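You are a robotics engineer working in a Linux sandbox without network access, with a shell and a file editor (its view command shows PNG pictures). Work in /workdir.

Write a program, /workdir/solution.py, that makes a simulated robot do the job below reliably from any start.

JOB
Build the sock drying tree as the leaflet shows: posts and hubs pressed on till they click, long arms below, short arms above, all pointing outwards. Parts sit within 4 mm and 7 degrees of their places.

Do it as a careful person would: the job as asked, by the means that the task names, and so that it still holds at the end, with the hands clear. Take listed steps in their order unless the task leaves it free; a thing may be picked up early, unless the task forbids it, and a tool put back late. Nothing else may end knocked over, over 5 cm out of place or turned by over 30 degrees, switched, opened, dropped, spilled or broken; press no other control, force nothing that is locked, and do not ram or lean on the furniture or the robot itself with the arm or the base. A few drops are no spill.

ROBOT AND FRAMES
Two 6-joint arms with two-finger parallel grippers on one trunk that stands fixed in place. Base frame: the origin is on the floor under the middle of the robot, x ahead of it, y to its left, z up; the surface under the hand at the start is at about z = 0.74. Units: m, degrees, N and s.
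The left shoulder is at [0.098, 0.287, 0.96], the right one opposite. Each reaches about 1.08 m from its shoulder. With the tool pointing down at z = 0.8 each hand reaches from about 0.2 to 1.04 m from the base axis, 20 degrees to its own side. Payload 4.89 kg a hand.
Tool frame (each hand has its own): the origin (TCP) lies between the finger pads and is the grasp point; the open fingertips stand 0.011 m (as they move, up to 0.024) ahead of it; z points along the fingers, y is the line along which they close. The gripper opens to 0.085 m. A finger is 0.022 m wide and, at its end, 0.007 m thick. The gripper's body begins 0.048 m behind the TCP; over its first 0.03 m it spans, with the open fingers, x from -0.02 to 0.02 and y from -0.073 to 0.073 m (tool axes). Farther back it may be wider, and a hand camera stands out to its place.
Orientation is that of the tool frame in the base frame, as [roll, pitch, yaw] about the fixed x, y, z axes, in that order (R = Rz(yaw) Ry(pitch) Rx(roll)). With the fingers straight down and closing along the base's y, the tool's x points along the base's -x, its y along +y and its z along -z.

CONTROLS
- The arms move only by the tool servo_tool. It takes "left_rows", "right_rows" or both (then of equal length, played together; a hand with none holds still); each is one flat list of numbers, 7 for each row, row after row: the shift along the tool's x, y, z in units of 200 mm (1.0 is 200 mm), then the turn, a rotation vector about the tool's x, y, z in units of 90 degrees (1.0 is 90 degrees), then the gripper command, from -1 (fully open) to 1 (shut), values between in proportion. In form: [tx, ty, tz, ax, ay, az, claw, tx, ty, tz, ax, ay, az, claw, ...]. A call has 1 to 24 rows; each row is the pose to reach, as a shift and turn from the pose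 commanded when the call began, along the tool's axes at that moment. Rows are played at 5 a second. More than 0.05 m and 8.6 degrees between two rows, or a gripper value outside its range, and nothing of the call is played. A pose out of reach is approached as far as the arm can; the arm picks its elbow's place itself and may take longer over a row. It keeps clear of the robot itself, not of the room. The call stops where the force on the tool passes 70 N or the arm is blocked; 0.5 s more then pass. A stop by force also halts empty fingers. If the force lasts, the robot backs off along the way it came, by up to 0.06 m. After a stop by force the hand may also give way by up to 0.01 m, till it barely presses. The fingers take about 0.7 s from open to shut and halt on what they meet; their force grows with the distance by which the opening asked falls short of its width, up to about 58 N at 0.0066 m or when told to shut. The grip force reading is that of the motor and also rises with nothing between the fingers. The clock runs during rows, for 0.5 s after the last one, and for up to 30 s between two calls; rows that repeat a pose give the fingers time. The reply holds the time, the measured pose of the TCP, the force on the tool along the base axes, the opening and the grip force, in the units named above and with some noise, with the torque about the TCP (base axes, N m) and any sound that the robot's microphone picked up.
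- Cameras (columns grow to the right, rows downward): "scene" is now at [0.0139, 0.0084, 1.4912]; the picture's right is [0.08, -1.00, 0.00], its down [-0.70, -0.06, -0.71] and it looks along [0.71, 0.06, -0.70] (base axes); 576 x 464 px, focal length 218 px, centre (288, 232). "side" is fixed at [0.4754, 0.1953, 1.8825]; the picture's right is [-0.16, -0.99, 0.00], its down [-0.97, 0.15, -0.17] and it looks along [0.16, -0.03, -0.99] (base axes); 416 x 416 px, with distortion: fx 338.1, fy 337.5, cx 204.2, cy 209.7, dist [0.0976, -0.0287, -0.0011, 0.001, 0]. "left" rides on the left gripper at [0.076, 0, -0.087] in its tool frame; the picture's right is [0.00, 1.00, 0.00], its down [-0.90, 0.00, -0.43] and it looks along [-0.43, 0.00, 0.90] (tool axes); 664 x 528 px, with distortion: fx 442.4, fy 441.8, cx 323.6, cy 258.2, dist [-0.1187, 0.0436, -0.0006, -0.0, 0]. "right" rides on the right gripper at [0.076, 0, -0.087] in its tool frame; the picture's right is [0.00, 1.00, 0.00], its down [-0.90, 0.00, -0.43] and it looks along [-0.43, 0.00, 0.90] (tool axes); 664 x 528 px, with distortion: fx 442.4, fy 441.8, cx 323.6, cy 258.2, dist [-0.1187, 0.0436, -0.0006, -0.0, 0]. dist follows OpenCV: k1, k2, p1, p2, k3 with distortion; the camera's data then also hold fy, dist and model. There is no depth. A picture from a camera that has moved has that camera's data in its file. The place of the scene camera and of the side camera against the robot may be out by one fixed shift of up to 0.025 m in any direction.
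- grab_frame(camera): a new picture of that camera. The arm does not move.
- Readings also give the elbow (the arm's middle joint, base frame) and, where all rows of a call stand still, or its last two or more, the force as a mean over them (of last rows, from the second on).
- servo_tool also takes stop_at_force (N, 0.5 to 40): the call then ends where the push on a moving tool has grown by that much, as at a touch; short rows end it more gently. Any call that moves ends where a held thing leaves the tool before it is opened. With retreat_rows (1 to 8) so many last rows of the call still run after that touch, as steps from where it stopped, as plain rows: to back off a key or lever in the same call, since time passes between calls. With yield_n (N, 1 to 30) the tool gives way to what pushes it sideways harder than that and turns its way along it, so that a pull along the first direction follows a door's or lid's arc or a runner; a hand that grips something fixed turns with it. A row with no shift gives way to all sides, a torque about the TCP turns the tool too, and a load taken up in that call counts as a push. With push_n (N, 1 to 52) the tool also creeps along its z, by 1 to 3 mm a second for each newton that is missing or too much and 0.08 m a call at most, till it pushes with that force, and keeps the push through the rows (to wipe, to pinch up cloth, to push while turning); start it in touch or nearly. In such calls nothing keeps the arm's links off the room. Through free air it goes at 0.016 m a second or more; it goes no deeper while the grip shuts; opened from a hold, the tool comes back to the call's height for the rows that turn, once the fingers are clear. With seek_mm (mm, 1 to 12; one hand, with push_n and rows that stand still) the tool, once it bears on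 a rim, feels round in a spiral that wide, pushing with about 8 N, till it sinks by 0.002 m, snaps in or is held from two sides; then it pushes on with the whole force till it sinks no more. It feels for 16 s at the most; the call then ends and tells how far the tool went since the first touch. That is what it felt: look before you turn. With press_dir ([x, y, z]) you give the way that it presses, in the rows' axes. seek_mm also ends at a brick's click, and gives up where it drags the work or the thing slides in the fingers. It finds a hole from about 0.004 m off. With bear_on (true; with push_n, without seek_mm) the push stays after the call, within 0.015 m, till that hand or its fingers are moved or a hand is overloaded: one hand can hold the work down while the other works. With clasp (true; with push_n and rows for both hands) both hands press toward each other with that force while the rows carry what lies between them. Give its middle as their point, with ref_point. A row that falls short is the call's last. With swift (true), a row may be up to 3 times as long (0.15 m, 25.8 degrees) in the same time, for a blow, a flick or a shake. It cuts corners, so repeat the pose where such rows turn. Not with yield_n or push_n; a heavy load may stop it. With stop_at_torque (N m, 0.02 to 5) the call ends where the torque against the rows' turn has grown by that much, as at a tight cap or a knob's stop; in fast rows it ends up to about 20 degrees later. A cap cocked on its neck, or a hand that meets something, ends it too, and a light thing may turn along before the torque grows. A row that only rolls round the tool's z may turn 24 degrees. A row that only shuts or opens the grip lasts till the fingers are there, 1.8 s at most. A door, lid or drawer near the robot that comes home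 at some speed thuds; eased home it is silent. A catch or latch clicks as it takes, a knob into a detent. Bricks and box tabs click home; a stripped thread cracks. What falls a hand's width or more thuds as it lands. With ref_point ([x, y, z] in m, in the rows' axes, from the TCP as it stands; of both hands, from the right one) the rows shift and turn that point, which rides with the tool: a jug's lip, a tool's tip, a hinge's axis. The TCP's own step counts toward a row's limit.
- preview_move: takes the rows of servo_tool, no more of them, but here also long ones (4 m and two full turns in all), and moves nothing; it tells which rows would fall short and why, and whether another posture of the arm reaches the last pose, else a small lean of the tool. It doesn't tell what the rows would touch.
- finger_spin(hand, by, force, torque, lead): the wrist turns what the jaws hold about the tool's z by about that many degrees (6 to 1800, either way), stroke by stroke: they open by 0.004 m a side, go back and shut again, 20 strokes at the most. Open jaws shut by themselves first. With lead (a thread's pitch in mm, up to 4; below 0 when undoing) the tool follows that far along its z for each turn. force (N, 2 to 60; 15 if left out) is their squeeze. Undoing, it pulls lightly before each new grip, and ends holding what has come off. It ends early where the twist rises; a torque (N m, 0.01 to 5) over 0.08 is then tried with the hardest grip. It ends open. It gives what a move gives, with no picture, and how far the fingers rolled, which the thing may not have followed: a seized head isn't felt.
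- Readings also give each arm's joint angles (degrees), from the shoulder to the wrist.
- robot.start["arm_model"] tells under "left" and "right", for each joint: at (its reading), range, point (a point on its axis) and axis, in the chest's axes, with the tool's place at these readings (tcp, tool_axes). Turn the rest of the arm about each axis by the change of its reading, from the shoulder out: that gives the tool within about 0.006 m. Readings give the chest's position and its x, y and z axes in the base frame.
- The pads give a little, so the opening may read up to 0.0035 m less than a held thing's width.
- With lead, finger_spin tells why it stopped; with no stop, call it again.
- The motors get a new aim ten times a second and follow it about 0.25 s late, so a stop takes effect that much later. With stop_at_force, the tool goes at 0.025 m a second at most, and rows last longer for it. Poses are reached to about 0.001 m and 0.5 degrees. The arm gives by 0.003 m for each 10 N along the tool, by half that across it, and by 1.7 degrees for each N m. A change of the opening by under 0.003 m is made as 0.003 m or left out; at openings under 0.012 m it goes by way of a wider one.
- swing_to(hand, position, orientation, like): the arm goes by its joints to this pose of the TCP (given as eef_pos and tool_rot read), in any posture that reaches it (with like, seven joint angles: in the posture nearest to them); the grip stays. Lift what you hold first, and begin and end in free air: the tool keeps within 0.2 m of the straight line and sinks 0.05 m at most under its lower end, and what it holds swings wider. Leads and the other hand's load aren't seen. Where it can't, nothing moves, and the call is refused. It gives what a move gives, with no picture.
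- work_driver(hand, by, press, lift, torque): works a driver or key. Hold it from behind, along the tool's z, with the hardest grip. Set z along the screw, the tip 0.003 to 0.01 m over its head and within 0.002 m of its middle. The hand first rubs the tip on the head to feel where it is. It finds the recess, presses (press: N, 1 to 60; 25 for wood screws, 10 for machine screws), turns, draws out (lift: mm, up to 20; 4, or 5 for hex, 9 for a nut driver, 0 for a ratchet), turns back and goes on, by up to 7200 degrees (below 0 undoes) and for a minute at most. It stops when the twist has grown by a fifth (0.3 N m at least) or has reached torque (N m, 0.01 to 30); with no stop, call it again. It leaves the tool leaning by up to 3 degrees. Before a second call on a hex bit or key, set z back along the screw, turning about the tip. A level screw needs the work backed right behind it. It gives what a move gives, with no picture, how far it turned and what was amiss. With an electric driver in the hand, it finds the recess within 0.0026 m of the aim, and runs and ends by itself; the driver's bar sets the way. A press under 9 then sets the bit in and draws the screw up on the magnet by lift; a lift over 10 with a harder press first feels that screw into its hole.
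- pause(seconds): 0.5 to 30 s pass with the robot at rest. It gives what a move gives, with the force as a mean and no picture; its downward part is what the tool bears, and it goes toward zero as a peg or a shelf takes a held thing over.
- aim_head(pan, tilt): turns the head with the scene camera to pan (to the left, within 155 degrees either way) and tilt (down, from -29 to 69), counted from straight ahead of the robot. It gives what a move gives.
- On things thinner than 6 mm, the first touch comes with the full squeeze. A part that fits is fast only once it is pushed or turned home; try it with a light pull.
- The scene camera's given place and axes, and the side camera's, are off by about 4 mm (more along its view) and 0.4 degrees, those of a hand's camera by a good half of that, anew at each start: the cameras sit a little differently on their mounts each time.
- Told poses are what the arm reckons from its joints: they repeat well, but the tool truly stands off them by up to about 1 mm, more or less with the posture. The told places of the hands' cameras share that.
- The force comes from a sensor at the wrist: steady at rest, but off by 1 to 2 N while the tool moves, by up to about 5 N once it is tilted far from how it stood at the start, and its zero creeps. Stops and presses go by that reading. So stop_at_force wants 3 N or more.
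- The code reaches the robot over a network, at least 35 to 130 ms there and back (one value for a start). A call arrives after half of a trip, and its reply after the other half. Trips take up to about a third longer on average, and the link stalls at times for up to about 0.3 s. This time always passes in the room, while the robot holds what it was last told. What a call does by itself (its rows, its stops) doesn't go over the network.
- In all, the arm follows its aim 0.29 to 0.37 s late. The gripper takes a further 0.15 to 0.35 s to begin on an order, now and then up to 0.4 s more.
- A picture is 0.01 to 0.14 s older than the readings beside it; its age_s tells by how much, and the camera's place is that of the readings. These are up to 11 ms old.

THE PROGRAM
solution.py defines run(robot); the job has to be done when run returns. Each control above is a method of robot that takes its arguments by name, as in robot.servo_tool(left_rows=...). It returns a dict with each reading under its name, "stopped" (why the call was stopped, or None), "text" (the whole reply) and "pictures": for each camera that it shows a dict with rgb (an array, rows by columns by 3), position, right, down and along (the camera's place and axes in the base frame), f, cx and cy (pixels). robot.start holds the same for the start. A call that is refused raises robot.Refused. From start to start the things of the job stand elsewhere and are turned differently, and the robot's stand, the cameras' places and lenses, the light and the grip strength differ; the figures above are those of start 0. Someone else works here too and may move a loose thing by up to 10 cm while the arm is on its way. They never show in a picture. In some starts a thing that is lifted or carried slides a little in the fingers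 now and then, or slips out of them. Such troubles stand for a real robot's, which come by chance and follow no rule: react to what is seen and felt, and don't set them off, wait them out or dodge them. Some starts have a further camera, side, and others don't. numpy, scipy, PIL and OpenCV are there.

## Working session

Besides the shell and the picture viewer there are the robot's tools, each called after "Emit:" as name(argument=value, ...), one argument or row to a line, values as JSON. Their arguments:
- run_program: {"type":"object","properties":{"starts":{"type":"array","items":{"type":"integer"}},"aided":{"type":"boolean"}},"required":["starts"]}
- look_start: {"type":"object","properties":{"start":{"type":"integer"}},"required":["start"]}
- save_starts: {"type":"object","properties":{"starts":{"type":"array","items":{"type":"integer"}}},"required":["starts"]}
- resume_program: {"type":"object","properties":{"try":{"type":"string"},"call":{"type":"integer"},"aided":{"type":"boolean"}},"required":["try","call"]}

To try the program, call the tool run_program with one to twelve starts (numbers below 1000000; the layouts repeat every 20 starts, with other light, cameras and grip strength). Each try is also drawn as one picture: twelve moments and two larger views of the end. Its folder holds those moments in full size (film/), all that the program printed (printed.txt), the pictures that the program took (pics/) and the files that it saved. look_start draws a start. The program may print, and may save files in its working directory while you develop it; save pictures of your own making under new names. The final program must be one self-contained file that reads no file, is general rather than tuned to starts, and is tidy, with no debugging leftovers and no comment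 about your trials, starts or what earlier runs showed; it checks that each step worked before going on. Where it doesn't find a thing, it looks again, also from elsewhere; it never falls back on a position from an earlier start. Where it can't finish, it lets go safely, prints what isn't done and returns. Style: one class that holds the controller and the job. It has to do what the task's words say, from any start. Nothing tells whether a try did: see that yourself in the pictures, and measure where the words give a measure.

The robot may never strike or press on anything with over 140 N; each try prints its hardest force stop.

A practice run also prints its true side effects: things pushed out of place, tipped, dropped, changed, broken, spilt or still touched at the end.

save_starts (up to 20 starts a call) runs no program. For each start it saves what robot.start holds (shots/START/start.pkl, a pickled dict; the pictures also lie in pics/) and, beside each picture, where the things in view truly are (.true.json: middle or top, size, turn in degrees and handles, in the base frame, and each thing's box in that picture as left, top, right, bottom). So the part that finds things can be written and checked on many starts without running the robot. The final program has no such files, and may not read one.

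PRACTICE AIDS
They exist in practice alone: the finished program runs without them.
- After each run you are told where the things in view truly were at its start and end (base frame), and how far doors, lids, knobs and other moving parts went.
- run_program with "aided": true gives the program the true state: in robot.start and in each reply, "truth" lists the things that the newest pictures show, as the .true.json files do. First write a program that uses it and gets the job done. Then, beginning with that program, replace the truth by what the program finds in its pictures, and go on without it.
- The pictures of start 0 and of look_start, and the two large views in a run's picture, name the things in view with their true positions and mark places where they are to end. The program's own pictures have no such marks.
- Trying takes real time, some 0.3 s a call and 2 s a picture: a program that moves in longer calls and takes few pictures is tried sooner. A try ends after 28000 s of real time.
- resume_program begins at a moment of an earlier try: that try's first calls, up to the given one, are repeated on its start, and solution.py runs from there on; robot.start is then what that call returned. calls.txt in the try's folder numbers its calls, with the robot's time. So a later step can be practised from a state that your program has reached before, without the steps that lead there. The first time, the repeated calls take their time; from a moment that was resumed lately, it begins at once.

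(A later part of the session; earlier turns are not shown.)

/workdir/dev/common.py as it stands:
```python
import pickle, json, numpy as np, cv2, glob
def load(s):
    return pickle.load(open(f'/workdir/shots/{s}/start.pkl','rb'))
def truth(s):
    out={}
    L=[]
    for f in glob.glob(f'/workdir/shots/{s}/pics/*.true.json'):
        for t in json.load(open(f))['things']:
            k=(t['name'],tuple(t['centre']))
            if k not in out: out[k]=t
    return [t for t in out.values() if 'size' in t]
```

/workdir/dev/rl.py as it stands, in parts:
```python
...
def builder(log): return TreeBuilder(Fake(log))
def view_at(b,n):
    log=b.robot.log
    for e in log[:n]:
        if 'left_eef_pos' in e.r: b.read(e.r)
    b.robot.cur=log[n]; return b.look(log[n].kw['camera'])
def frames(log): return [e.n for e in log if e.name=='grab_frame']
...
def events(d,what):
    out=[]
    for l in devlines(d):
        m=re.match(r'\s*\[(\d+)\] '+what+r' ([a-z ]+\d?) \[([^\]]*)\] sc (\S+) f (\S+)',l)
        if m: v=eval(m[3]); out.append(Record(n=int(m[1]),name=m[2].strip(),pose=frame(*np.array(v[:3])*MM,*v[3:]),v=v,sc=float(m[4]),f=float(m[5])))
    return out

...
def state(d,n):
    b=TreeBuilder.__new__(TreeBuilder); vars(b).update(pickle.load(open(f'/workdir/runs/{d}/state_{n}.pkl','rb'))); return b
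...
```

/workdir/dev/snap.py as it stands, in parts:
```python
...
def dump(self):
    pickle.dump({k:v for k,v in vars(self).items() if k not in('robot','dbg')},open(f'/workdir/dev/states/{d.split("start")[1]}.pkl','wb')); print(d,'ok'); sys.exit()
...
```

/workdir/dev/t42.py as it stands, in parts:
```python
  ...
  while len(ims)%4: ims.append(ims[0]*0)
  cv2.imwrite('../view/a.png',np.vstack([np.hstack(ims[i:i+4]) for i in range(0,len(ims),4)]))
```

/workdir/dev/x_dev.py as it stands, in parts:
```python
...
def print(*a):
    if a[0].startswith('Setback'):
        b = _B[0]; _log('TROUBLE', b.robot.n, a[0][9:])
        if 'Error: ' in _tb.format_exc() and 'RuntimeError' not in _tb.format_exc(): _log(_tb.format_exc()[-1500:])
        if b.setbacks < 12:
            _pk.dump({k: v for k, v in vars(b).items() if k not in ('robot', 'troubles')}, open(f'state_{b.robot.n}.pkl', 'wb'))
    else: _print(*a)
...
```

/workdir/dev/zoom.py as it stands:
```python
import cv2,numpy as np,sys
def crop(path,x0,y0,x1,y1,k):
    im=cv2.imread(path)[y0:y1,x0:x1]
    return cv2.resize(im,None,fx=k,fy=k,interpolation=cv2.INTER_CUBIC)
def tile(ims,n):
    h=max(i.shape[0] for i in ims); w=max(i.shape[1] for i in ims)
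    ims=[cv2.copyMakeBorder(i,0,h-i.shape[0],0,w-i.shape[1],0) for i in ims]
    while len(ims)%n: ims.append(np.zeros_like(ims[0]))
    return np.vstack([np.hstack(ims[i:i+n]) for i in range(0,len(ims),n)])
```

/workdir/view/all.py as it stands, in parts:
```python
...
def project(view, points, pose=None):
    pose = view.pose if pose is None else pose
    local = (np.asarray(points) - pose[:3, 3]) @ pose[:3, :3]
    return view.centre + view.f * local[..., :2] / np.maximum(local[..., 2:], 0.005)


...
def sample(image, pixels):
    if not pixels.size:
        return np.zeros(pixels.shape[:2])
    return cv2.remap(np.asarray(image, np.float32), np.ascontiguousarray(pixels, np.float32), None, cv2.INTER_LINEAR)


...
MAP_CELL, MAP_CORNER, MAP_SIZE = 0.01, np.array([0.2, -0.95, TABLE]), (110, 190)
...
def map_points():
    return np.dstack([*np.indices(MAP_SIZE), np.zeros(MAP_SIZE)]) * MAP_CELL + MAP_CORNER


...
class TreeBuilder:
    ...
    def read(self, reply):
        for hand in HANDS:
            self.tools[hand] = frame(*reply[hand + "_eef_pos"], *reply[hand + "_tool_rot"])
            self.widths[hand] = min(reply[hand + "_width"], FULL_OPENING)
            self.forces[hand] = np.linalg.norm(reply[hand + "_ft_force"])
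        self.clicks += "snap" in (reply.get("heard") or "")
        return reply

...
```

```bash
cd /workdir/dev; cat t42.py; ls ../runs/024_start130/*.pkl; cat > t50.py <<'EOF'
from rl import *
ims=[]
for a in sys.argv[1:]:
    d,n=a.split(':'); b=state(d,int(n))
    h=(b.free_space<0).sum(2)*MAP_CELL
    im=np.dstack([b.table_seen*255,np.clip(b.table_edge*1000,0,255),np.clip(h*800,0,255)]).astype(np.uint8)
    im=cv2.resize(im[::-1,::-1],None,fx=3.6,fy=3.6,interpolation=cv2.INTER_NEAREST).copy(); cv2.putText(im,a,(5,20),0,0.6,(255,255,255),2); ims.append(im)
cv2.imwrite('../view/a.png',tile(ims,2))
EOF
python t50.py 024_start130:40 024_start130:80 024_start130:417 021_start10:228
```

```text
from rl import *
ims=[]
def draw(b,label):
    im=np.zeros((*MAP_SIZE,3),np.uint8); h=(b.free_space<0).sum(2)
    im[...,2]=np.clip(h*6,0,255); im[...,1]=(b.table_edge>0)*90+b.table_seen*60
    for n,p in b.poses.items():
        c=((middle_of(SHAPES[kind_of(n)],p)-MAP_CORNER)/MAP_CELL).astype(int); cv2.circle(im,(int(c[1]),int(c[0])),1,(255,255,255),-1)
    im=cv2.resize(im[::-1,::-1],None,fx=1.8,fy=1.8,interpolation=cv2.INTER_NEAREST); cv2.putText(im,label,(3,190),0,.45,(255,255,0),1); ims.append(im)
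    x=np.argwhere(b.table_edge>0)[:,0]*MAP_CELL+.2; return x.min().round(2),x.max().round(2)
if __name__=='__main__':
  for a in sys.argv[1:]:
    if ':' in a: b=state(*a.split(':'))
    else:
        b=TreeBuilder.__new__(TreeBuilder); vars(b).update(pickle.load(open(f'states/{a}.pkl','rb'))); b.map_table()
    print(a,draw(b,a),end='; ')
  while len(ims)%4: ims.append(ims[0]*0)
  cv2.imwrite('../view/a.png',np.vstack([np.hstack(ims[i:i+4]) for i in range(0,len(ims),4)]))
../runs/024_start130/log.pkl
../runs/024_start130/state_340.pkl
../runs/024_start130/state_40.pkl
../runs/024_start130/state_417.pkl
../runs/024_start130/state_423.pkl
../runs/024_start130/state_80.pkl
```

View /workdir/view/a.png

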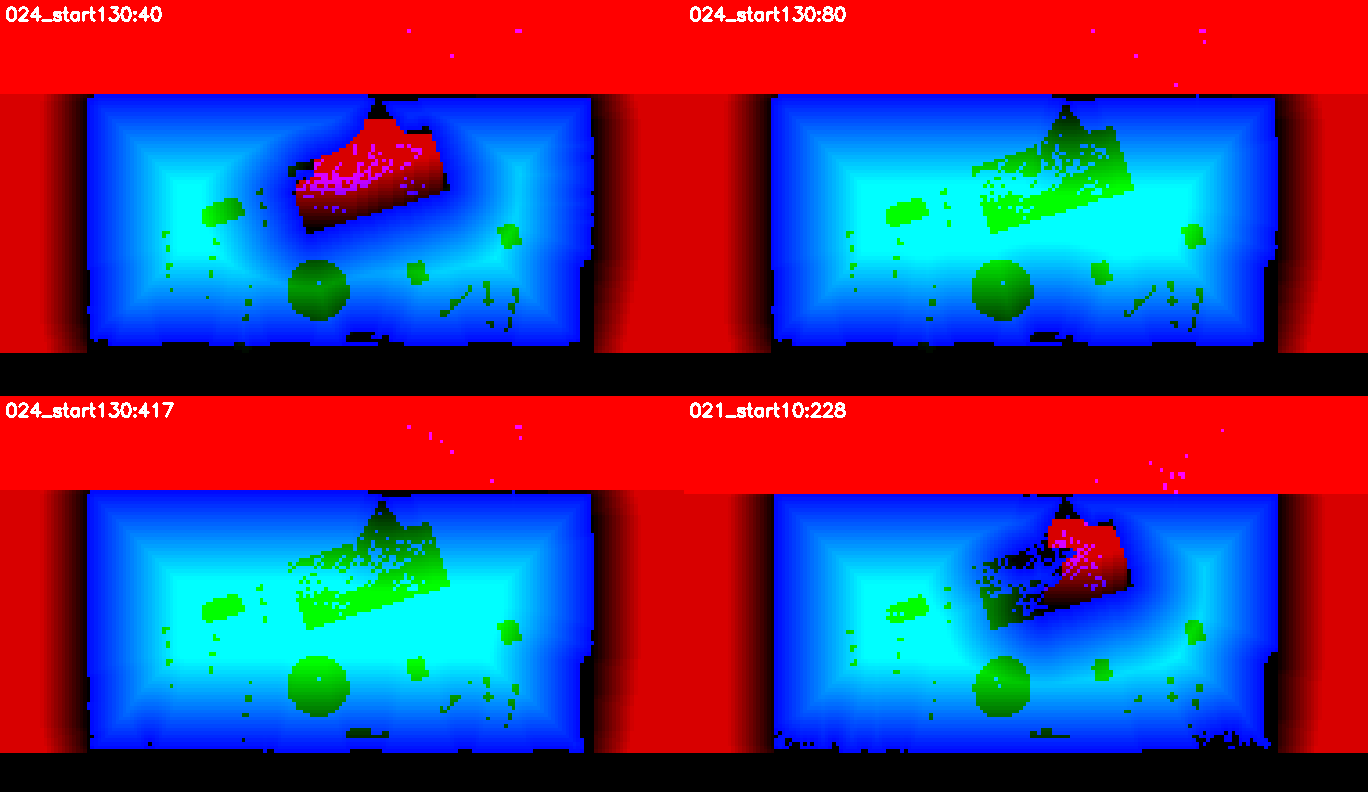

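View /workdir/runs/024_start130/film.png

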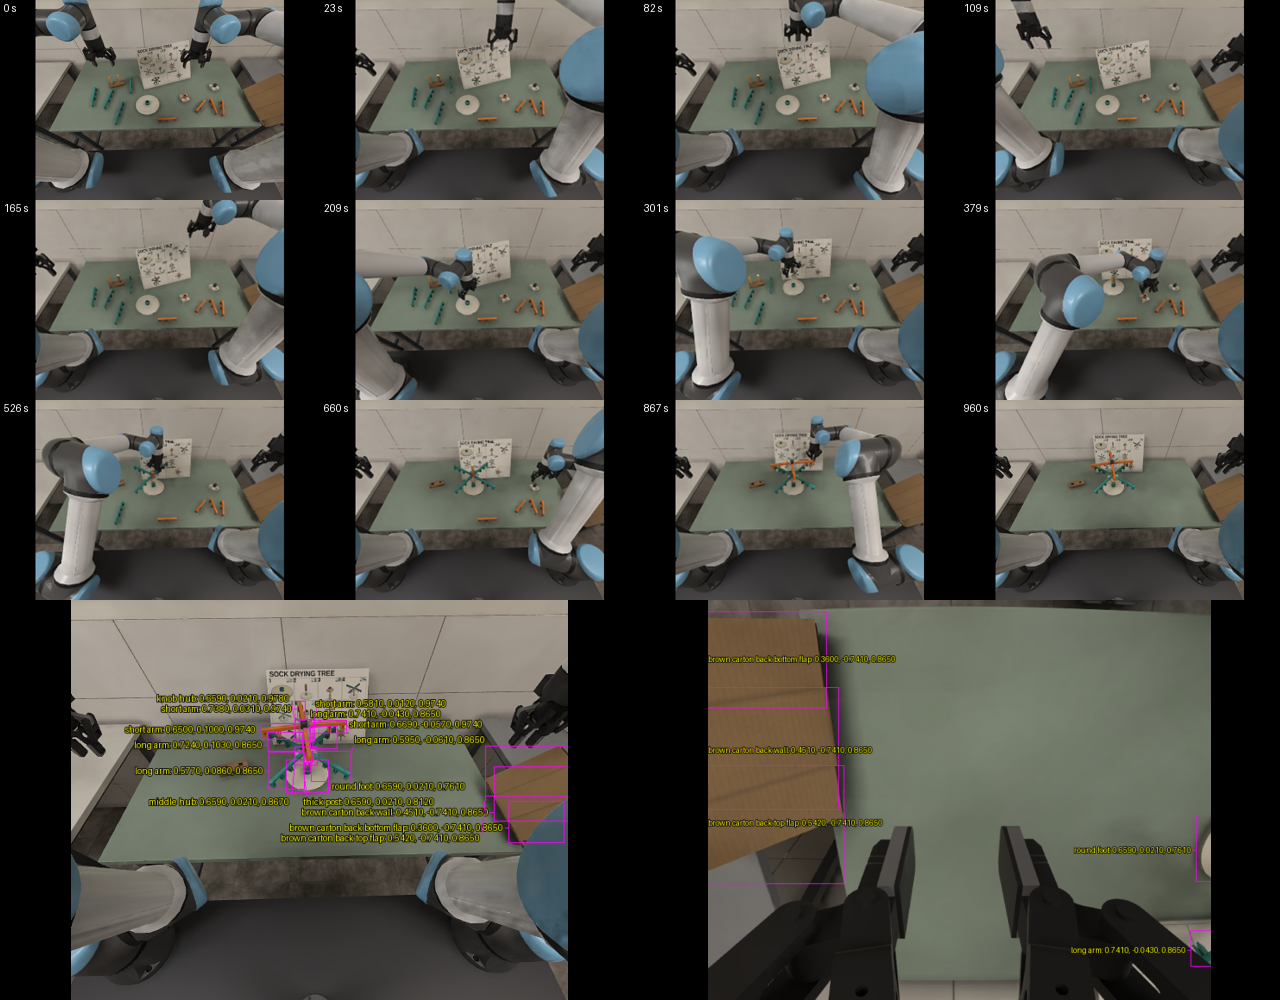

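```bash
cd /workdir/dev; cp -r src src_bak6; cat > t51.py <<'EOF'
# cache the survey views' table evidence of each logged run
from rl import *
os.makedirs('maps',exist_ok=True)
for f in sorted(glob.glob('/workdir/runs/0*/dev.txt'))[::-1]:
    d=f.split('/')[-2]
    if int(d[:3])<15 or not os.path.exists(f[:-7]+'log.pkl') or os.path.exists(f'maps/{d}.pkl') or hash(d)%1: continue
    lines=open(f).read().split('\n'); first=[int(m[1]) for l in lines if (m:=re.match(r'\s*\[(\d+)\] identify',l))]
    cal=[int(m[1]) for l in lines if (m:=re.match(r'\s*\[(\d+)\] sight foot',l))]
    if not first or not cal: continue
    L=[]
    with open(f[:-7]+'log.pkl','rb') as g:
        while True:
            try: n,name,kw,r=pickle.load(g)
            except EOFError: break
            L.append(Record(n=n,name=name,kw=kw,r=r))
            if n>cal[0]: break
    last=max(n for n in first if n<=cal[0]); b=builder(L); ev=[]
    for k in frames(L):
        if k<=last:
            v=view_at(b,k); px=project(v,map_points())
            ev.append((sample(cv2.blur(v.paints['table']*v.usable,(7,7)),px).astype(np.float16),sample(cv2.blur(v.usable*1.,(7,7)),px).astype(np.float16)))
    poses={e.name:e.pose for e in events(d,'identify') if e.n<=last}
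    leaf=[t for e in L for t in e.r.get('truth') or [] if t['name']=='leaflet']
    pickle.dump((ev,poses,leaf[:1]),open(f'maps/{d}.pkl','wb')); print(d,len(ev),len(poses),leaf[:1] and {k:leaf[0][k] for k in ('centre','size','yaw')},flush=True)
EOF
timeout 560 python t51.py | tail -70
```

```text
024_start138 8 12 {'centre': [0.931, -0.068, 0.873], 'size': [0.42, 0.193, 0.265], 'yaw': -87.0}
024_start136 8 12 {'centre': [1.057, 0.027, 0.873], 'size': [0.42, 0.193, 0.265], 'yaw': -89.0}
024_start135 8 12 {'centre': [1.063, 0.123, 0.873], 'size': [0.42, 0.193, 0.265], 'yaw': -97.0}
024_start133 8 12 {'centre': [1.067, 0.085, 0.873], 'size': [0.42, 0.193, 0.265], 'yaw': -96.0}
024_start132 8 12 {'centre': [1.07, 0.137, 0.873], 'size': [0.42, 0.193, 0.265], 'yaw': -90.0}
024_start130 44 12 {'centre': [0.793, -0.076, 0.873], 'size': [0.42, 0.193, 0.265], 'yaw': -73.0}
024_start129 8 12 {'centre': [0.902, 0.022, 0.873], 'size': [0.42, 0.193, 0.265], 'yaw': -91.0}
024_start128 8 12 {'centre': [1.073, -0.157, 0.873], 'size': [0.42, 0.193, 0.265], 'yaw': -89.0}
024_start126 8 12 {'centre': [1.106, -0.092, 0.873], 'size': [0.42, 0.193, 0.265], 'yaw': -88.0}
024_start125 8 12 {'centre': [1.107, 0.003, 0.873], 'size': [0.42, 0.193, 0.265], 'yaw': -90.0}
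024_start122 8 12 {'centre': [0.961, -0.005, 0.873], 'size': [0.42, 0.193, 0.265], 'yaw': -90.0}
024_start120 8 12 {'centre': [1.107, 0.002, 0.873], 'size': [0.42, 0.193, 0.265], 'yaw': -91.0}
023_start106 8 12 {'centre': [1.106, -0.092, 0.873], 'size': [0.42, 0.193, 0.265], 'yaw': -88.0}
023_start103 8 12 {'centre': [0.944, 0.05, 0.873], 'size': [0.42, 0.193, 0.265], 'yaw': -90.0}
021_start9 8 12 {'centre': [0.902, 0.022, 0.873], 'size': [0.42, 0.193, 0.265], 'yaw': -91.0}
021_start7 8 12 {'centre': [0.957, 0.168, 0.873], 'size': [0.42, 0.193, 0.265], 'yaw': -103.0}
021_start5 8 12 {'centre': [1.107, 0.003, 0.873], 'size': [0.42, 0.193, 0.265], 'yaw': -90.0}
021_start2 8 12 {'centre': [0.961, -0.005, 0.873], 'size': [0.42, 0.193, 0.265], 'yaw': -90.0}
021_start14 8 12 {'centre': [0.997, 0.01, 0.873], 'size': [0.42, 0.193, 0.265], 'yaw': -90.0}
021_start13 8 12 {'centre': [1.067, 0.085, 0.873], 'size': [0.42, 0.193, 0.265], 'yaw': -96.0}
021_start12 8 12 {'centre': [1.07, 0.137, 0.873], 'size': [0.42, 0.193, 0.265], 'yaw': -90.0}
021_start10 44 12 {'centre': [0.793, -0.076, 0.873], 'size': [0.42, 0.193, 0.265], 'yaw': -73.0}
020_start8 8 12 {'centre': [1.074, -0.156, 0.873], 'size': [0.42, 0.193, 0.265], 'yaw': -89.0}
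020_start6 8 12 {'centre': [1.106, -0.092, 0.873], 'size': [0.42, 0.193, 0.265], 'yaw': -88.0}
020_start5 8 12 {'centre': [1.107, 0.003, 0.873], 'size': [0.42, 0.193, 0.265], 'yaw': -90.0}
020_start3 8 12 {'centre': [0.944, 0.05, 0.873], 'size': [0.42, 0.193, 0.265], 'yaw': -90.0}
020_start17 8 12 {'centre': [1.058, 0.054, 0.873], 'size': [0.42, 0.193, 0.265], 'yaw': -90.0}
020_start14 8 12 {'centre': [0.997, 0.01, 0.873], 'size': [0.42, 0.193, 0.265], 'yaw': -90.0}
020_start12 8 12 {'centre': [1.07, 0.137, 0.873], 'size': [0.42, 0.193, 0.265], 'yaw': -90.0}
020_start10 8 12 {'centre': [0.793, -0.076, 0.873], 'size': [0.42, 0.193, 0.265], 'yaw': -73.0}
020_start1 8 12 {'centre': [0.966, 0.04, 0.873], 'size': [0.42, 0.193, 0.265], 'yaw': -92.0}
020_start0 8 12 {'centre': [1.107, 0.002, 0.873], 'size': [0.42, 0.193, 0.265], 'yaw': -91.0}
017_start32 8 12 {'centre': [1.07, 0.137, 0.873], 'size': [0.42, 0.193, 0.265], 'yaw': -90.0}
017_start31 8 12 {'centre': [0.982, 0.092, 0.873], 'size': [0.42, 0.193, 0.265], 'yaw': -90.0}
017_start29 8 12 {'centre': [0.902, 0.022, 0.873], 'size': [0.42, 0.193, 0.265], 'yaw': -91.0}
017_start28 8 12 {'centre': [1.073, -0.157, 0.873], 'size': [0.42, 0.193, 0.265], 'yaw': -89.0}
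017_start27 8 12 {'centre': [0.957, 0.168, 0.873], 'size': [0.42, 0.193, 0.265], 'yaw': -103.0}
017_start26 8 12 {'centre': [1.106, -0.092, 0.873], 'size': [0.42, 0.193, 0.265], 'yaw': -88.0}
017_start25 8 12 {'centre': [1.107, 0.003, 0.873], 'size': [0.42, 0.193, 0.265], 'yaw': -90.0}
017_start24 8 12 {'centre': [0.942, 0.029, 0.873], 'size': [0.42, 0.193, 0.265], 'yaw': -86.0}
017_start23 8 12 {'centre': [0.944, 0.05, 0.873], 'size': [0.42, 0.193, 0.265], 'yaw': -90.0}
017_start22 8 12 {'centre': [0.961, -0.005, 0.873], 'size': [0.42, 0.193, 0.265], 'yaw': -90.0}
017_start19 8 12 {'centre': [0.998, 0.007, 0.873], 'size': [0.42, 0.193, 0.265], 'yaw': -88.0}
017_start16 8 12 {'centre': [1.057, 0.027, 0.873], 'size': [0.42, 0.193, 0.265], 'yaw': -89.0}
```

```bash
cd /workdir; ls dev dev/src; wc -l dev/src/*; cat dev/build.sh; cat dev/ed.py
```

```text
dev:
base.py
build.sh
c1.py
common.py
draw.py
drop.py
dry.py
dryall.sh
e1.py
e2.py
e3.py
e4.py
e5.py
ed.py
failed.txt
final_v1.py
k1.py
lay.py
layouts.txt
m1.py
m2.py
m3.py
m4.py
maps
meas.py
mid
mids.py
paint.pkl
replay.py
rl.py
snap.py
sol_015.py
src
src_bak1
src_bak2
src_bak3
src_bak4
src_bak5
src_bak6
states
sum.sh
t1.py
t10.py
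t11.py
t12.py
t13.py
t14.py
t15.py
t16.py
t17.py
t18.py
t19.py
t2.py
t20.py
t21.py
t22.py
t23.py
t24.py
t24.sh
t25.py
t26.py
t27.py
t28.py
t3.py
t30.py
t31.py
t32.py
t33.py
t34.py
t35.py
t36.py
t37.py
t38.py
t39.py
t4.py
t40.py
t41.py
t42.py
t43.py
t44.py
t45.py
t46.py
t47.py
t48.py
t49.py
t5.py
t50.py
t51.py
t6.py
t7.py
t8.py
t9.py
vt.py
wrap.py
wrap_patch.py
x_dev.py
x_inject.py
x_prec.py
x_survey.py
zoom.py

dev/src:
p1_shapes.py
p2_vision.py
p3_space.py
p4_job.py
p5_robot.py
p6_plan.py
p7_steps.py
p8_job.py
  218 dev/src/p1_shapes.py
  358 dev/src/p2_vision.py
  178 dev/src/p3_space.py
  173 dev/src/p4_job.py
  399 dev/src/p5_robot.py
  198 dev/src/p6_plan.py
  235 dev/src/p7_steps.py
  112 dev/src/p8_job.py
 1871 total
#!/bin/bash
# build.sh [extra dev files]
cd /workdir; cat dev/src/p[1-9]*.py "$@" > solution.py; python -m py_compile solution.py
P={i:'/workdir/dev/src/'+n for i,n in enumerate(('p1_shapes.py','p2_vision.py','p3_space.py','p4_job.py','p5_robot.py','p6_plan.py','p7_steps.py','p8_job.py'),1)}
def sub(i,a,b):
    s=open(P[i]).read(); assert s.count(a)==1,(i,s.count(a),a); open(P[i],'w').write(s.replace(a,b))
def between(i,a,b,new):
    s=open(P[i]).read(); x=s.index(a); y=s.index(b,x) if b else len(s); open(P[i],'w').write(s[:x]+new+s[y:])
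```

```bash
cd /workdir; cat dev/src/p5*
```

```text
# ---------------------------------------------------------------------------------------------
# The controller and the job
# ---------------------------------------------------------------------------------------------

class TreeBuilder:
    """Moves the robot and builds the tree.  A step that goes wrong raises RuntimeError."""

    def __init__(self, robot):
        self.robot = robot
        self.tools, self.widths, self.forces = {}, {}, {}
        self.troubles = (RuntimeError, ValueError, robot.Refused)
        self.clicks = self.setbacks = self.knocks = self.drags = 0
        self.picks = {name: np.zeros((len(HANDS), len(GRASPS[kind].costs)))    # counted by hand and grasp
                      for kind in GRASPS for name in names_of(kind)}
        self.read(robot.start)
        self.aims = dict(self.tools)           # hand: the pose last commanded
        self.openings = dict(self.widths)      # hand: the opening last asked for
        self.mounts = {hand: inverse(self.tools[hand]) @ told_pose(robot.start["pictures"][hand]) for hand in HANDS}
        self.calibrated = {}                   # hand: the foot's pose when the mount of its camera was measured
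        self.table_colours = {}                # hand: the table's colour as its camera shows it
        self.table_seen = np.zeros(MAP_SIZE, bool)
        self.table_edge = np.zeros(MAP_SIZE)   # how far each map cell lies inside the free table top
        self.free_space = free_space(self.table_seen)
        self.poses = {}                        # name: pose, of each thing at rest, as last seen
        self.astray = [name for kind in SHAPES if kind not in IN_HOLDER for name in names_of(kind)]
        self.loads = {}                        # hand: the name of what it holds, and its pose in the tool frame
        self.tree = {"foot": np.eye(4)}        # name: pose in the foot's frame, of the parts built in
        self.rack = {"holder": np.eye(4), **IN_HOLDER}
        self.site = None                       # the pose that the foot is to have

    # ----- Moving -----

    def read(self, reply):
        for hand in HANDS:
            self.tools[hand] = frame(*reply[hand + "_eef_pos"], *reply[hand + "_tool_rot"])
            self.widths[hand] = min(reply[hand + "_width"], FULL_OPENING)
            self.forces[hand] = np.linalg.norm(reply[hand + "_ft_force"])
        self.clicks += "snap" in (reply.get("heard") or "")
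        return reply

    def play(self, hand, poses, **options):
        """One servo call through the tool poses; gives the reason if it was stopped.

        The rows count from the commanded pose, and the joints settle up to a millimetre off it.
        So that pose is reckoned along, and only drawn towards the readings.
        """
        units, claw = np.repeat([0.2, np.pi / 2], 3), 1 - 2 * self.openings[hand] / FULL_OPENING
        rows = [float(value) for pose in poses for value in (*untwist(inverse(self.aims[hand]) @ pose) / units, claw)]
        stopped = self.read(self.robot.servo_tool(**{hand + "_rows": rows}, **options))["stopped"]
        aim, tool = poses[-1], self.tools[hand]
        is_there = not stopped and distance(aim, tool) < 0.002 and angle(aim, tool) < 1.5
        self.aims[hand] = aim @ twist(untwist(inverse(aim) @ tool) * (0.3 if is_there else 1))
        return stopped

    def follow(self, hand, courses):
        """Moves from course to course, easing into and out of each stretch."""
        calls = [[]]
        for start, end in zip(courses, courses[1:]):
            corners = np.linspace(start, end, 2 + int(row_count(start, end) / 14))
            for first, last in zip(corners, corners[1:]):
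                share = np.linspace(0, 1, 1 + int(np.ceil(1.5 * row_count(first, last))))[1:, None]
                if len(calls[-1]) + len(share) > 22:
                    calls.append([])
                calls[-1] += list(first + (last - first) * (3 - 2 * share) * share ** 2)
        calls[-1] += [courses[-1]] * 2
        for rows in calls:
            tools = tools_on(np.array(rows))
            for _ in range(3):
                stopped = self.play(hand, tools)
                if stopped:
                    self.knocks += "left the tool" not in stopped
                    raise RuntimeError(f"the {hand} hand {stopped}")
                error = distance(self.tools[hand], tools[-1])
                tools = tools[-1:].repeat(2, axis=0)
                if not 0.003 < error < 0.04 or self.forces[hand] > 14:
                    break
            if error > 0.003:
                raise RuntimeError(f"the {hand} hand fell short of its aim")

    def move(self, hand, goal):
        """Moves in a straight line."""
        self.follow(hand, [course_of(hand, self.aims[hand]), course_of(hand, goal)])

    def feel(self, hand, goal, force, step=0.005):
        """Moves slowly in a straight line, and tells whether a touch ended the move."""
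        start, end = course_of(hand, self.aims[hand]), course_of(hand, goal)
        count = int(np.clip(np.ceil(distance(self.tools[hand], goal) / step), 1, 23))
        courses = np.vstack([np.linspace(start, end, count + 1)[1:], end])
        return bool(self.play(hand, tools_on(courses), stop_at_force=force))

    def set_fingers(self, hand, opening):
        self.openings[hand] = opening
        self.play(hand, [self.aims[hand]] * 2)

    def bodies(self, *left_out):
        return [body for name, pose in self.poses.items() if name not in left_out
                for body in placed(SHAPES[kind_of(name)], pose)]

    def room(self, hand, tools, opening, bodies, load=None):
        """For each tool pose: the room to the joints' limits, to the things around and to the table."""
        balls = hand_balls(opening)
        if load:
            balls = np.vstack([balls, *carried(part_balls(kind_of(load.name)), load.grip[None])])
        arm, slack = arm_posture(hand, tools)
        balls = np.concatenate([carried(balls, tools), arm], axis=1)
        around = np.minimum(gaps(balls, bodies), map_value(self.free_space, balls) - balls[..., 3])
        return np.stack([slack, around.min(1), (balls[..., 2] - balls[..., 3]).min(1) - TABLE], axis=1)

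    def fall_risk(self, points):
        """From 0 to 1, how readily a part that is dropped at each point would bounce off the table."""
        return np.exp(-map_value(self.table_edge, points) / np.maximum(BOUNCE * (points[..., 2] - TABLE), MM))

    def route(self, hand, goal):
        """The shortest of a family of routes that keeps its distance from everything, or None.

        If it can, it also keeps a load low and well over the table, and leaves it room to swing down in the fingers.
        """
        start, end = course_of(hand, self.aims[hand]), course_of(hand, goal)
        bodies, load = self.bodies(), self.loads.get(hand)
        opening = self.widths[hand]
        sweep = swing_balls(kind_of(load.name), load.grip) if load else hand_balls(opening)[:1]

        def room_on(courses):
            tools = tools_on(courses)
            to_swing = gaps(carried(sweep, tools), bodies).min(axis=1)
            return np.column_stack([self.room(hand, tools, opening, bodies, load), to_swing])

        def path_of(courses):
            return np.vstack([np.linspace(a, b, 2 + int(4 * row_count(a, b))) for a, b in zip(courses, courses[1:])])

        def effort(courses):
            rows = sum(row_count(a, b) for a, b in zip(courses, courses[1:]))
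            return rows * (0.05 + self.fall_risk(path_of(courses)[:, :3]).mean()) if load else rows

        def is_free(courses, wanted):
            path = path_of(courses)
            for course, room in zip((start, end), at_ends):
                away = np.linalg.norm((path - course) * [1, 1, 0, 0.1, 0.1, 0.1], axis=1, keepdims=True)
                wanted = np.minimum(wanted, room - 0.002 + 0.15 * away)
            return all((room_on(path[k::4]) >= wanted[k::4]).all() for k in range(min(4, len(path))))

        at_ends = room_on(np.array([start, end]))
        if at_ends[1, :3].min() < -0.002:
            return None
        routes = sorted(high_routes(hand, start, end) + (low_routes(start, end) if load else []), key=effort)
        return next((courses for wanted in MARGINS for courses in routes if is_free(courses, wanted)), None)

    def travel(self, hand, *goals):
        """Goes to the first of the goals that can be reached, with the other hand out of the way."""
        courses = next(filter(None, (self.route(hand, goal) for goal in goals)), None)
        if courses is None:
            raise RuntimeError(f"the {hand} hand has no free route")
        self.park(other_than(hand))
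        self.follow(hand, courses)

    def park(self, hand):
        if distance(self.tools[hand], HOMES[hand]) > 0.02:
            courses = self.route(hand, HOMES[hand])
            if courses is None:
                raise RuntimeError(f"the {hand} hand cannot get out of the way")
            self.follow(hand, courses)

    # ----- Seeing -----

    def look(self, hand):
        picture = self.robot.grab_frame(camera=hand)["pictures"][hand]
        view = pinhole_view(picture, self.tools[hand] @ self.mounts[hand])
        view.is_calibrated = hand in self.calibrated
        view = without(view, placed(gripper_shape(self.widths[hand]), self.tools[hand]))
        colour = table_colour(view)
        if colour is not None:
            self.table_colours[hand] = colour
        view.paints = paint_maps(view.rgb, self.table_colours.get(hand, np.array([120, 140, 120])))
        return view

    def past_load(self, hand, view):
        """The view without the pixels that the hand's load covers."""
        load = self.loads.get(hand)
        return without(view, placed(SHAPES[kind_of(load.name)], self.tools[hand] @ load.grip)) if load else view

    def survey_views(self, stations):
        """Pictures of the whole table from above everything on it."""
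        views = []
        for hand in HANDS:
            self.park(other_than(hand))
            for x, y, lean in stations:
                courses = self.route(hand, frame(x, y * SIDES[hand], 1.13, pitch=-lean) @ DOWN)
                if courses:
                    self.follow(hand, courses)
                    views.append(self.past_load(hand, self.look(hand)))
        return views

    def map_table(self, views=()):
        """Adds the table top in the views to the map, and what lies under the known things, till the work begins."""
        if self.calibrated:
            return
        for view in views:
            is_table = cv2.blur(view.paints["table"] * view.usable, (7, 7))
            self.table_seen |= sample(is_table, project(view, map_points())) > 0.6
        is_covered = gaps(as_balls(map_points() + 0.012 * UP), self.bodies()) < 0.02
        table = ndimage.binary_opening(self.table_seen) | is_covered
        table = closed(table, 0.02)
        labels, _ = ndimage.label(table)
        if not table.any():
            raise RuntimeError("the table is not in sight")
        table = labels == np.bincount(labels[table]).argmax()
        self.table_edge = ndimage.distance_transform_edt(table) * MAP_CELL
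        self.free_space = free_space(table)

    def group(self, name):
        """The things that are joined to this one, with their poses in the frame of the first of them."""
        return self.tree if name in self.tree else self.rack if name in self.rack else {name: np.eye(4)}

    def note(self, name, pose):
        """Notes the pose of the frame of the thing's group."""
        self.poses.update({member: pose @ place for member, place in self.group(name).items()})

    def refine(self, views, name, shape, guess, others):
        """Fits a group's shape, resting on the table if it seems to, and leaning on something otherwise."""
        kind = kind_of(next(iter(self.group(name))))
        spread, leeway = (ON_TABLE, 0.006) if all(view.is_calibrated for view in views) else (NEAR_TABLE, 0.015)

        def fitted(guess, spread, reaches=(5, 3, 2, 2)):
            result = examine(views, shape, guess, spread, others, reaches=reaches, pivot=level_pivot(shape, guess))
            result.rest = settled(kind, result.pose, leeway)
            return result

        results, rest = [], settled(kind, guess, leeway)
        if rest is None:
            results = [fitted(guess, ANYHOW), fitted(guess, ANYHOW, (20, 10, 5, 3, 2))]
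            rest = max(results, key=lambda result: result.support).rest
        if rest is not None:
            rough = fitted(rest, spread, (20, 10, 5, 3, 2))
            turns = range(-30, 46, 15) if list(self.group(name)) == ["foot"] else ()
            results += [rough, fitted(rest, spread)] + [fitted(rough.pose @ frame(yaw=turn), spread) for turn in turns]
        best = max(results, key=lambda result: result.support * (1 if result.rest is None else 1.1))
        best.pose = best.pose if best.rest is None else best.rest
        return best

    def identify(self, views, kind, stance):
        """Searches the views for things of that kind that are astray, and notes those that it finds over the table."""
        names, may_lie = [name for name in self.astray if kind_of(name) == kind], stance != "upright"
        if not names or not views:
            return
        shape = joined(trunk_of(self.group(names[0])) if kind == "foot" else self.group(names[0]))
        others = self.bodies(*(member for name in self.astray for member in self.group(name)))
        area, spread = (self.table_edge > 0, ANYHOW) if may_lie else (closed(self.table_edge > 0, 0.1), NEAR_TABLE)
        results = [self.refine(views if may_lie else [view], names[0], shape, result.pose, others)
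                   for view in views for result in detect(view, shape, postures(kind, stance), spread, others, area)]
        guesses = [self.poses[name] for name in names if name in self.poses]
        if kind in STEPS and may_lie and "foot" in self.poses:
            guesses += list(self.poses["foot"] @ self.free_seats(kind))
        results += [self.refine(views, names[0], shape, guess, others) for guess in guesses]
        for result in sorted(results, key=lambda result: -result.merit - result.in_sight):
            middle = as_balls(apply(result.pose, [shape[0].middle]))
            has_room = map_value(area, middle)[0] and gaps(middle, others)[0] > 0.004
            if names and result.is_good and result.in_sight > 0.25 and has_room:
                name = names.pop(0)
                turns = QUARTERS if name == "foot" and name in self.poses else QUARTERS[:1]
                last = self.poses.get(name, result.pose)
                pose = min((result.pose @ turn for turn in turns), key=lambda pose: angle(pose, last))
                self.note(name, pose)
                self.astray.remove(name)
                others += placed(shape, pose)

    def search(self):
        """Looks for the things that are astray: first about where they were, then all over the table.

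        Every setback changes the viewpoints.
        """
        change = 0.04 * ((self.setbacks + 1) % 3 - 1)
        for name, order in product(list(self.astray), (1, -1)):
            if name in self.astray and name in self.poses:
                last = middle_of(SHAPES[kind_of(name)], self.poses[name])
                below, hands = np.append(last[:2], TABLE), self.nearest_hands(last)[::order]
                views = [self.look_at(below, 0.27 + change / 2, hands, (-60, -30, 0, 30, 60)),
                         self.look_at(below, 0.36 - change, hands, (-150, -120, -90, 90, 120, 150)),
                         not self.is_on_table(name) and self.look_at(last, 0.22 + change / 2, hands)]
                for stance in FALLEN:
                    self.identify(list(filter(None, views)), kind_of(name), stance)
        for stations in SURVEYS:
            if self.astray:
                views = self.survey_views(np.add(stations, [change, -change, 0]))
                self.map_table(views)
                for stance, kind in product(FALLEN if self.calibrated else ["upright"], SEARCH_ORDER):
                    self.identify(views, kind, stance)
                self.map_table()
        if self.astray:
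            raise RuntimeError(f"the {kind_of(self.astray[0])} is not to be seen")

    def viewpoints(self, hand, point, reach, rolls):
        """Free tool poses from which the camera sees the point from that far, the nearest first."""
        sight_line = self.mounts[hand][:3, 3] + reach * np.array([-0.26, 0, 0.966])
        x, y, _ = point - ARM_BASES[hand]
        heading = frame(yaw=np.degrees(np.arctan2(y, x)))
        tools = np.array([frame(*point) @ heading @ frame(pitch=-lean) @ frame(yaw=roll) @ DOWN @ frame(*-sight_line)
                          for lean, roll in product((0, 15, 30), rolls)])
        room = self.room(hand, tools, self.widths[hand], self.bodies(), self.loads.get(hand))
        here = course_of(hand, self.aims[hand])
        return sorted(tools[(room > [0.005, 0.025, 0.06]).all(axis=1)],
                      key=lambda tool: row_count(here, course_of(hand, tool)) + 200 * (1 + tool[2, 2]))

    def look_at(self, point, reach, hands, rolls=range(-150, 151, 30)):
        """A picture of the point by the first of the hands that can get one, or None."""
        for hand in hands:
            for tool in self.viewpoints(hand, point, reach, rolls)[:4]:
                self.park(other_than(hand))
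                courses = self.route(hand, tool)
                if courses:
                    self.follow(hand, courses)
                    return self.past_load(hand, self.look(hand))
        return None

    def nearest_hands(self, point):
        return sorted(HANDS, key=lambda hand: (hand in self.loads, np.linalg.norm(point - ARM_BASES[hand])))

    def doubt(self, name, reason):
        """Notes the thing as astray, so that it will be searched for, and raises the reason."""
        self.astray.append(name)
        raise RuntimeError(reason)

    def locate(self, views, name, focus=None):
        """Brings the pose of the thing and its group up to date, or notes it as astray.

        focus names the members that the fit goes by.
        """
        members = self.group(name)
        chosen = {member: members[member] for member in focus or members}
        guess = self.poses[name] @ inverse(members[name])
        result = self.refine(views, name, joined(chosen), guess, self.bodies(*chosen))
        if not result.is_good:
            self.doubt(next(iter(members)), f"the {kind_of(name)} is not where it was")
        self.note(name, result.pose)

    def weigh_up(self, hand, view):
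        """Finds how the load lies between the fingers; tells whether it was seen there.

        Its weight makes a load swing about the pads if its middle lies beside them, and sink otherwise.
        """
        load = self.loads[hand]
        shape, tool = SHAPES[kind_of(load.name)], self.tools[hand]
        others = self.bodies() + placed(gripper_shape(self.widths[hand] + 0.001), tool)
        view = Record(**{**vars(view), "usable": view.framed})
        lever = middle_of(shape, load.grip)[0]
        swings = abs(lever) > LEAST_LEVER

        def slid(grip, x=0, z=0, swing=0):
            return frame(x * MM, 0, z * MM) @ swung(grip, -np.sign(lever) * swing)

        def fitted(grip, spread, reaches, flanks=1.0):
            result = examine([view], shape, tool @ grip, spread, others, reaches=reaches,
                             pivot=inverse(grip) @ PADS, flanks=flanks)
            result.grip = inverse(tool) @ result.pose
            return result

        def is_far(grip):
            return distance(inverse(grip) @ PADS, inverse(load.grip) @ PADS) > 0.01 or angle(grip, load.grip) > 7

        centred = fitted(load.grip, (0.1, 1, 0.1, 0.3, 0.1, 0.3), (6, 3, 2)).grip
        amounts = np.arange(-2, 12, 0.5)
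        grips = [slid(centred, swing=amount) if swings else slid(centred, z=amount) for amount in amounts]
        contrasts = np.array([crosswise_contrast(view, placed(shape, tool @ grip), others) for grip in grips])
        spread = (0.3, 0.5, 0.3, 0.3, 0.5, 0.3) if swings else (0.3, 0.5, 1, 0.3, 0.3, 0.3)
        result = fitted(grips[np.argmax(contrasts - 0.07 * np.abs(amounts))], spread, (3, 2, 2), 0.1)
        if result.found < 0.6:
            grips = [slid(load.grip, *slide) for slide in
                     product(range(-12, 13, 6), range(-6, 19, 6), range(-40, 137 if swings else 41, 8))]
            grips.sort(key=lambda grip: -agreement(view, placed(shape, tool @ grip), others)[0])
            rival = max((fitted(grip, (2, 0.5, 2, 0.3, 3, 0.3), (20, 10, 5, 3, 2)) for grip in grips[:8]),
                        key=lambda rival: rival.merit)
            if is_far(rival.grip) and rival.merit > result.merit + 0.15:
                result = rival
        if result.found < 0.4 or result.score < 0.4:
            return False
        has_slid_far, load.grip = is_far(result.grip), result.grip
        if has_slid_far:
            raise RuntimeError(f"the {kind_of(load.name)} has slid far in the fingers")
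        return True

    def calibrate(self, hand):
        """Finds how the camera sits on the hand, from pictures taken all round the foot where it now stands."""
        if hand in self.calibrated and distance(self.calibrated[hand], self.poses["foot"]) < 0.02:
            return
        point = apply(self.poses["foot"], [0, 0, 0.04])
        views = [self.look_at(point, reach, [hand], rolls) for reach, rolls in
                 ((0.2, (-120, -90)), (0.2, (0, -30, 30)), (0.2, (120, 90)), (0.32, (90, 60, 30, 0)))]
        views = list(filter(None, views))
        if len(views) < 3:
            return
        self.locate(views[:1], "foot")
        result = examine(views, joined(self.tree), self.poses["foot"], (5, 5, 0.1, 0.01, 0.01, 5),
                         self.bodies(*self.tree), reaches=(16, 10, 5, 3, 2, 2), mount_spread=(2, 2, 3, 0.3, 0.3, 0.3))
        if result.found < 0.7:
            raise RuntimeError(f"the {hand} camera's pictures of the foot do not agree")
        self.note("foot", result.pose)
        self.mounts[hand] = self.mounts[hand] @ result.seat
        self.calibrated[hand] = result.pose
```

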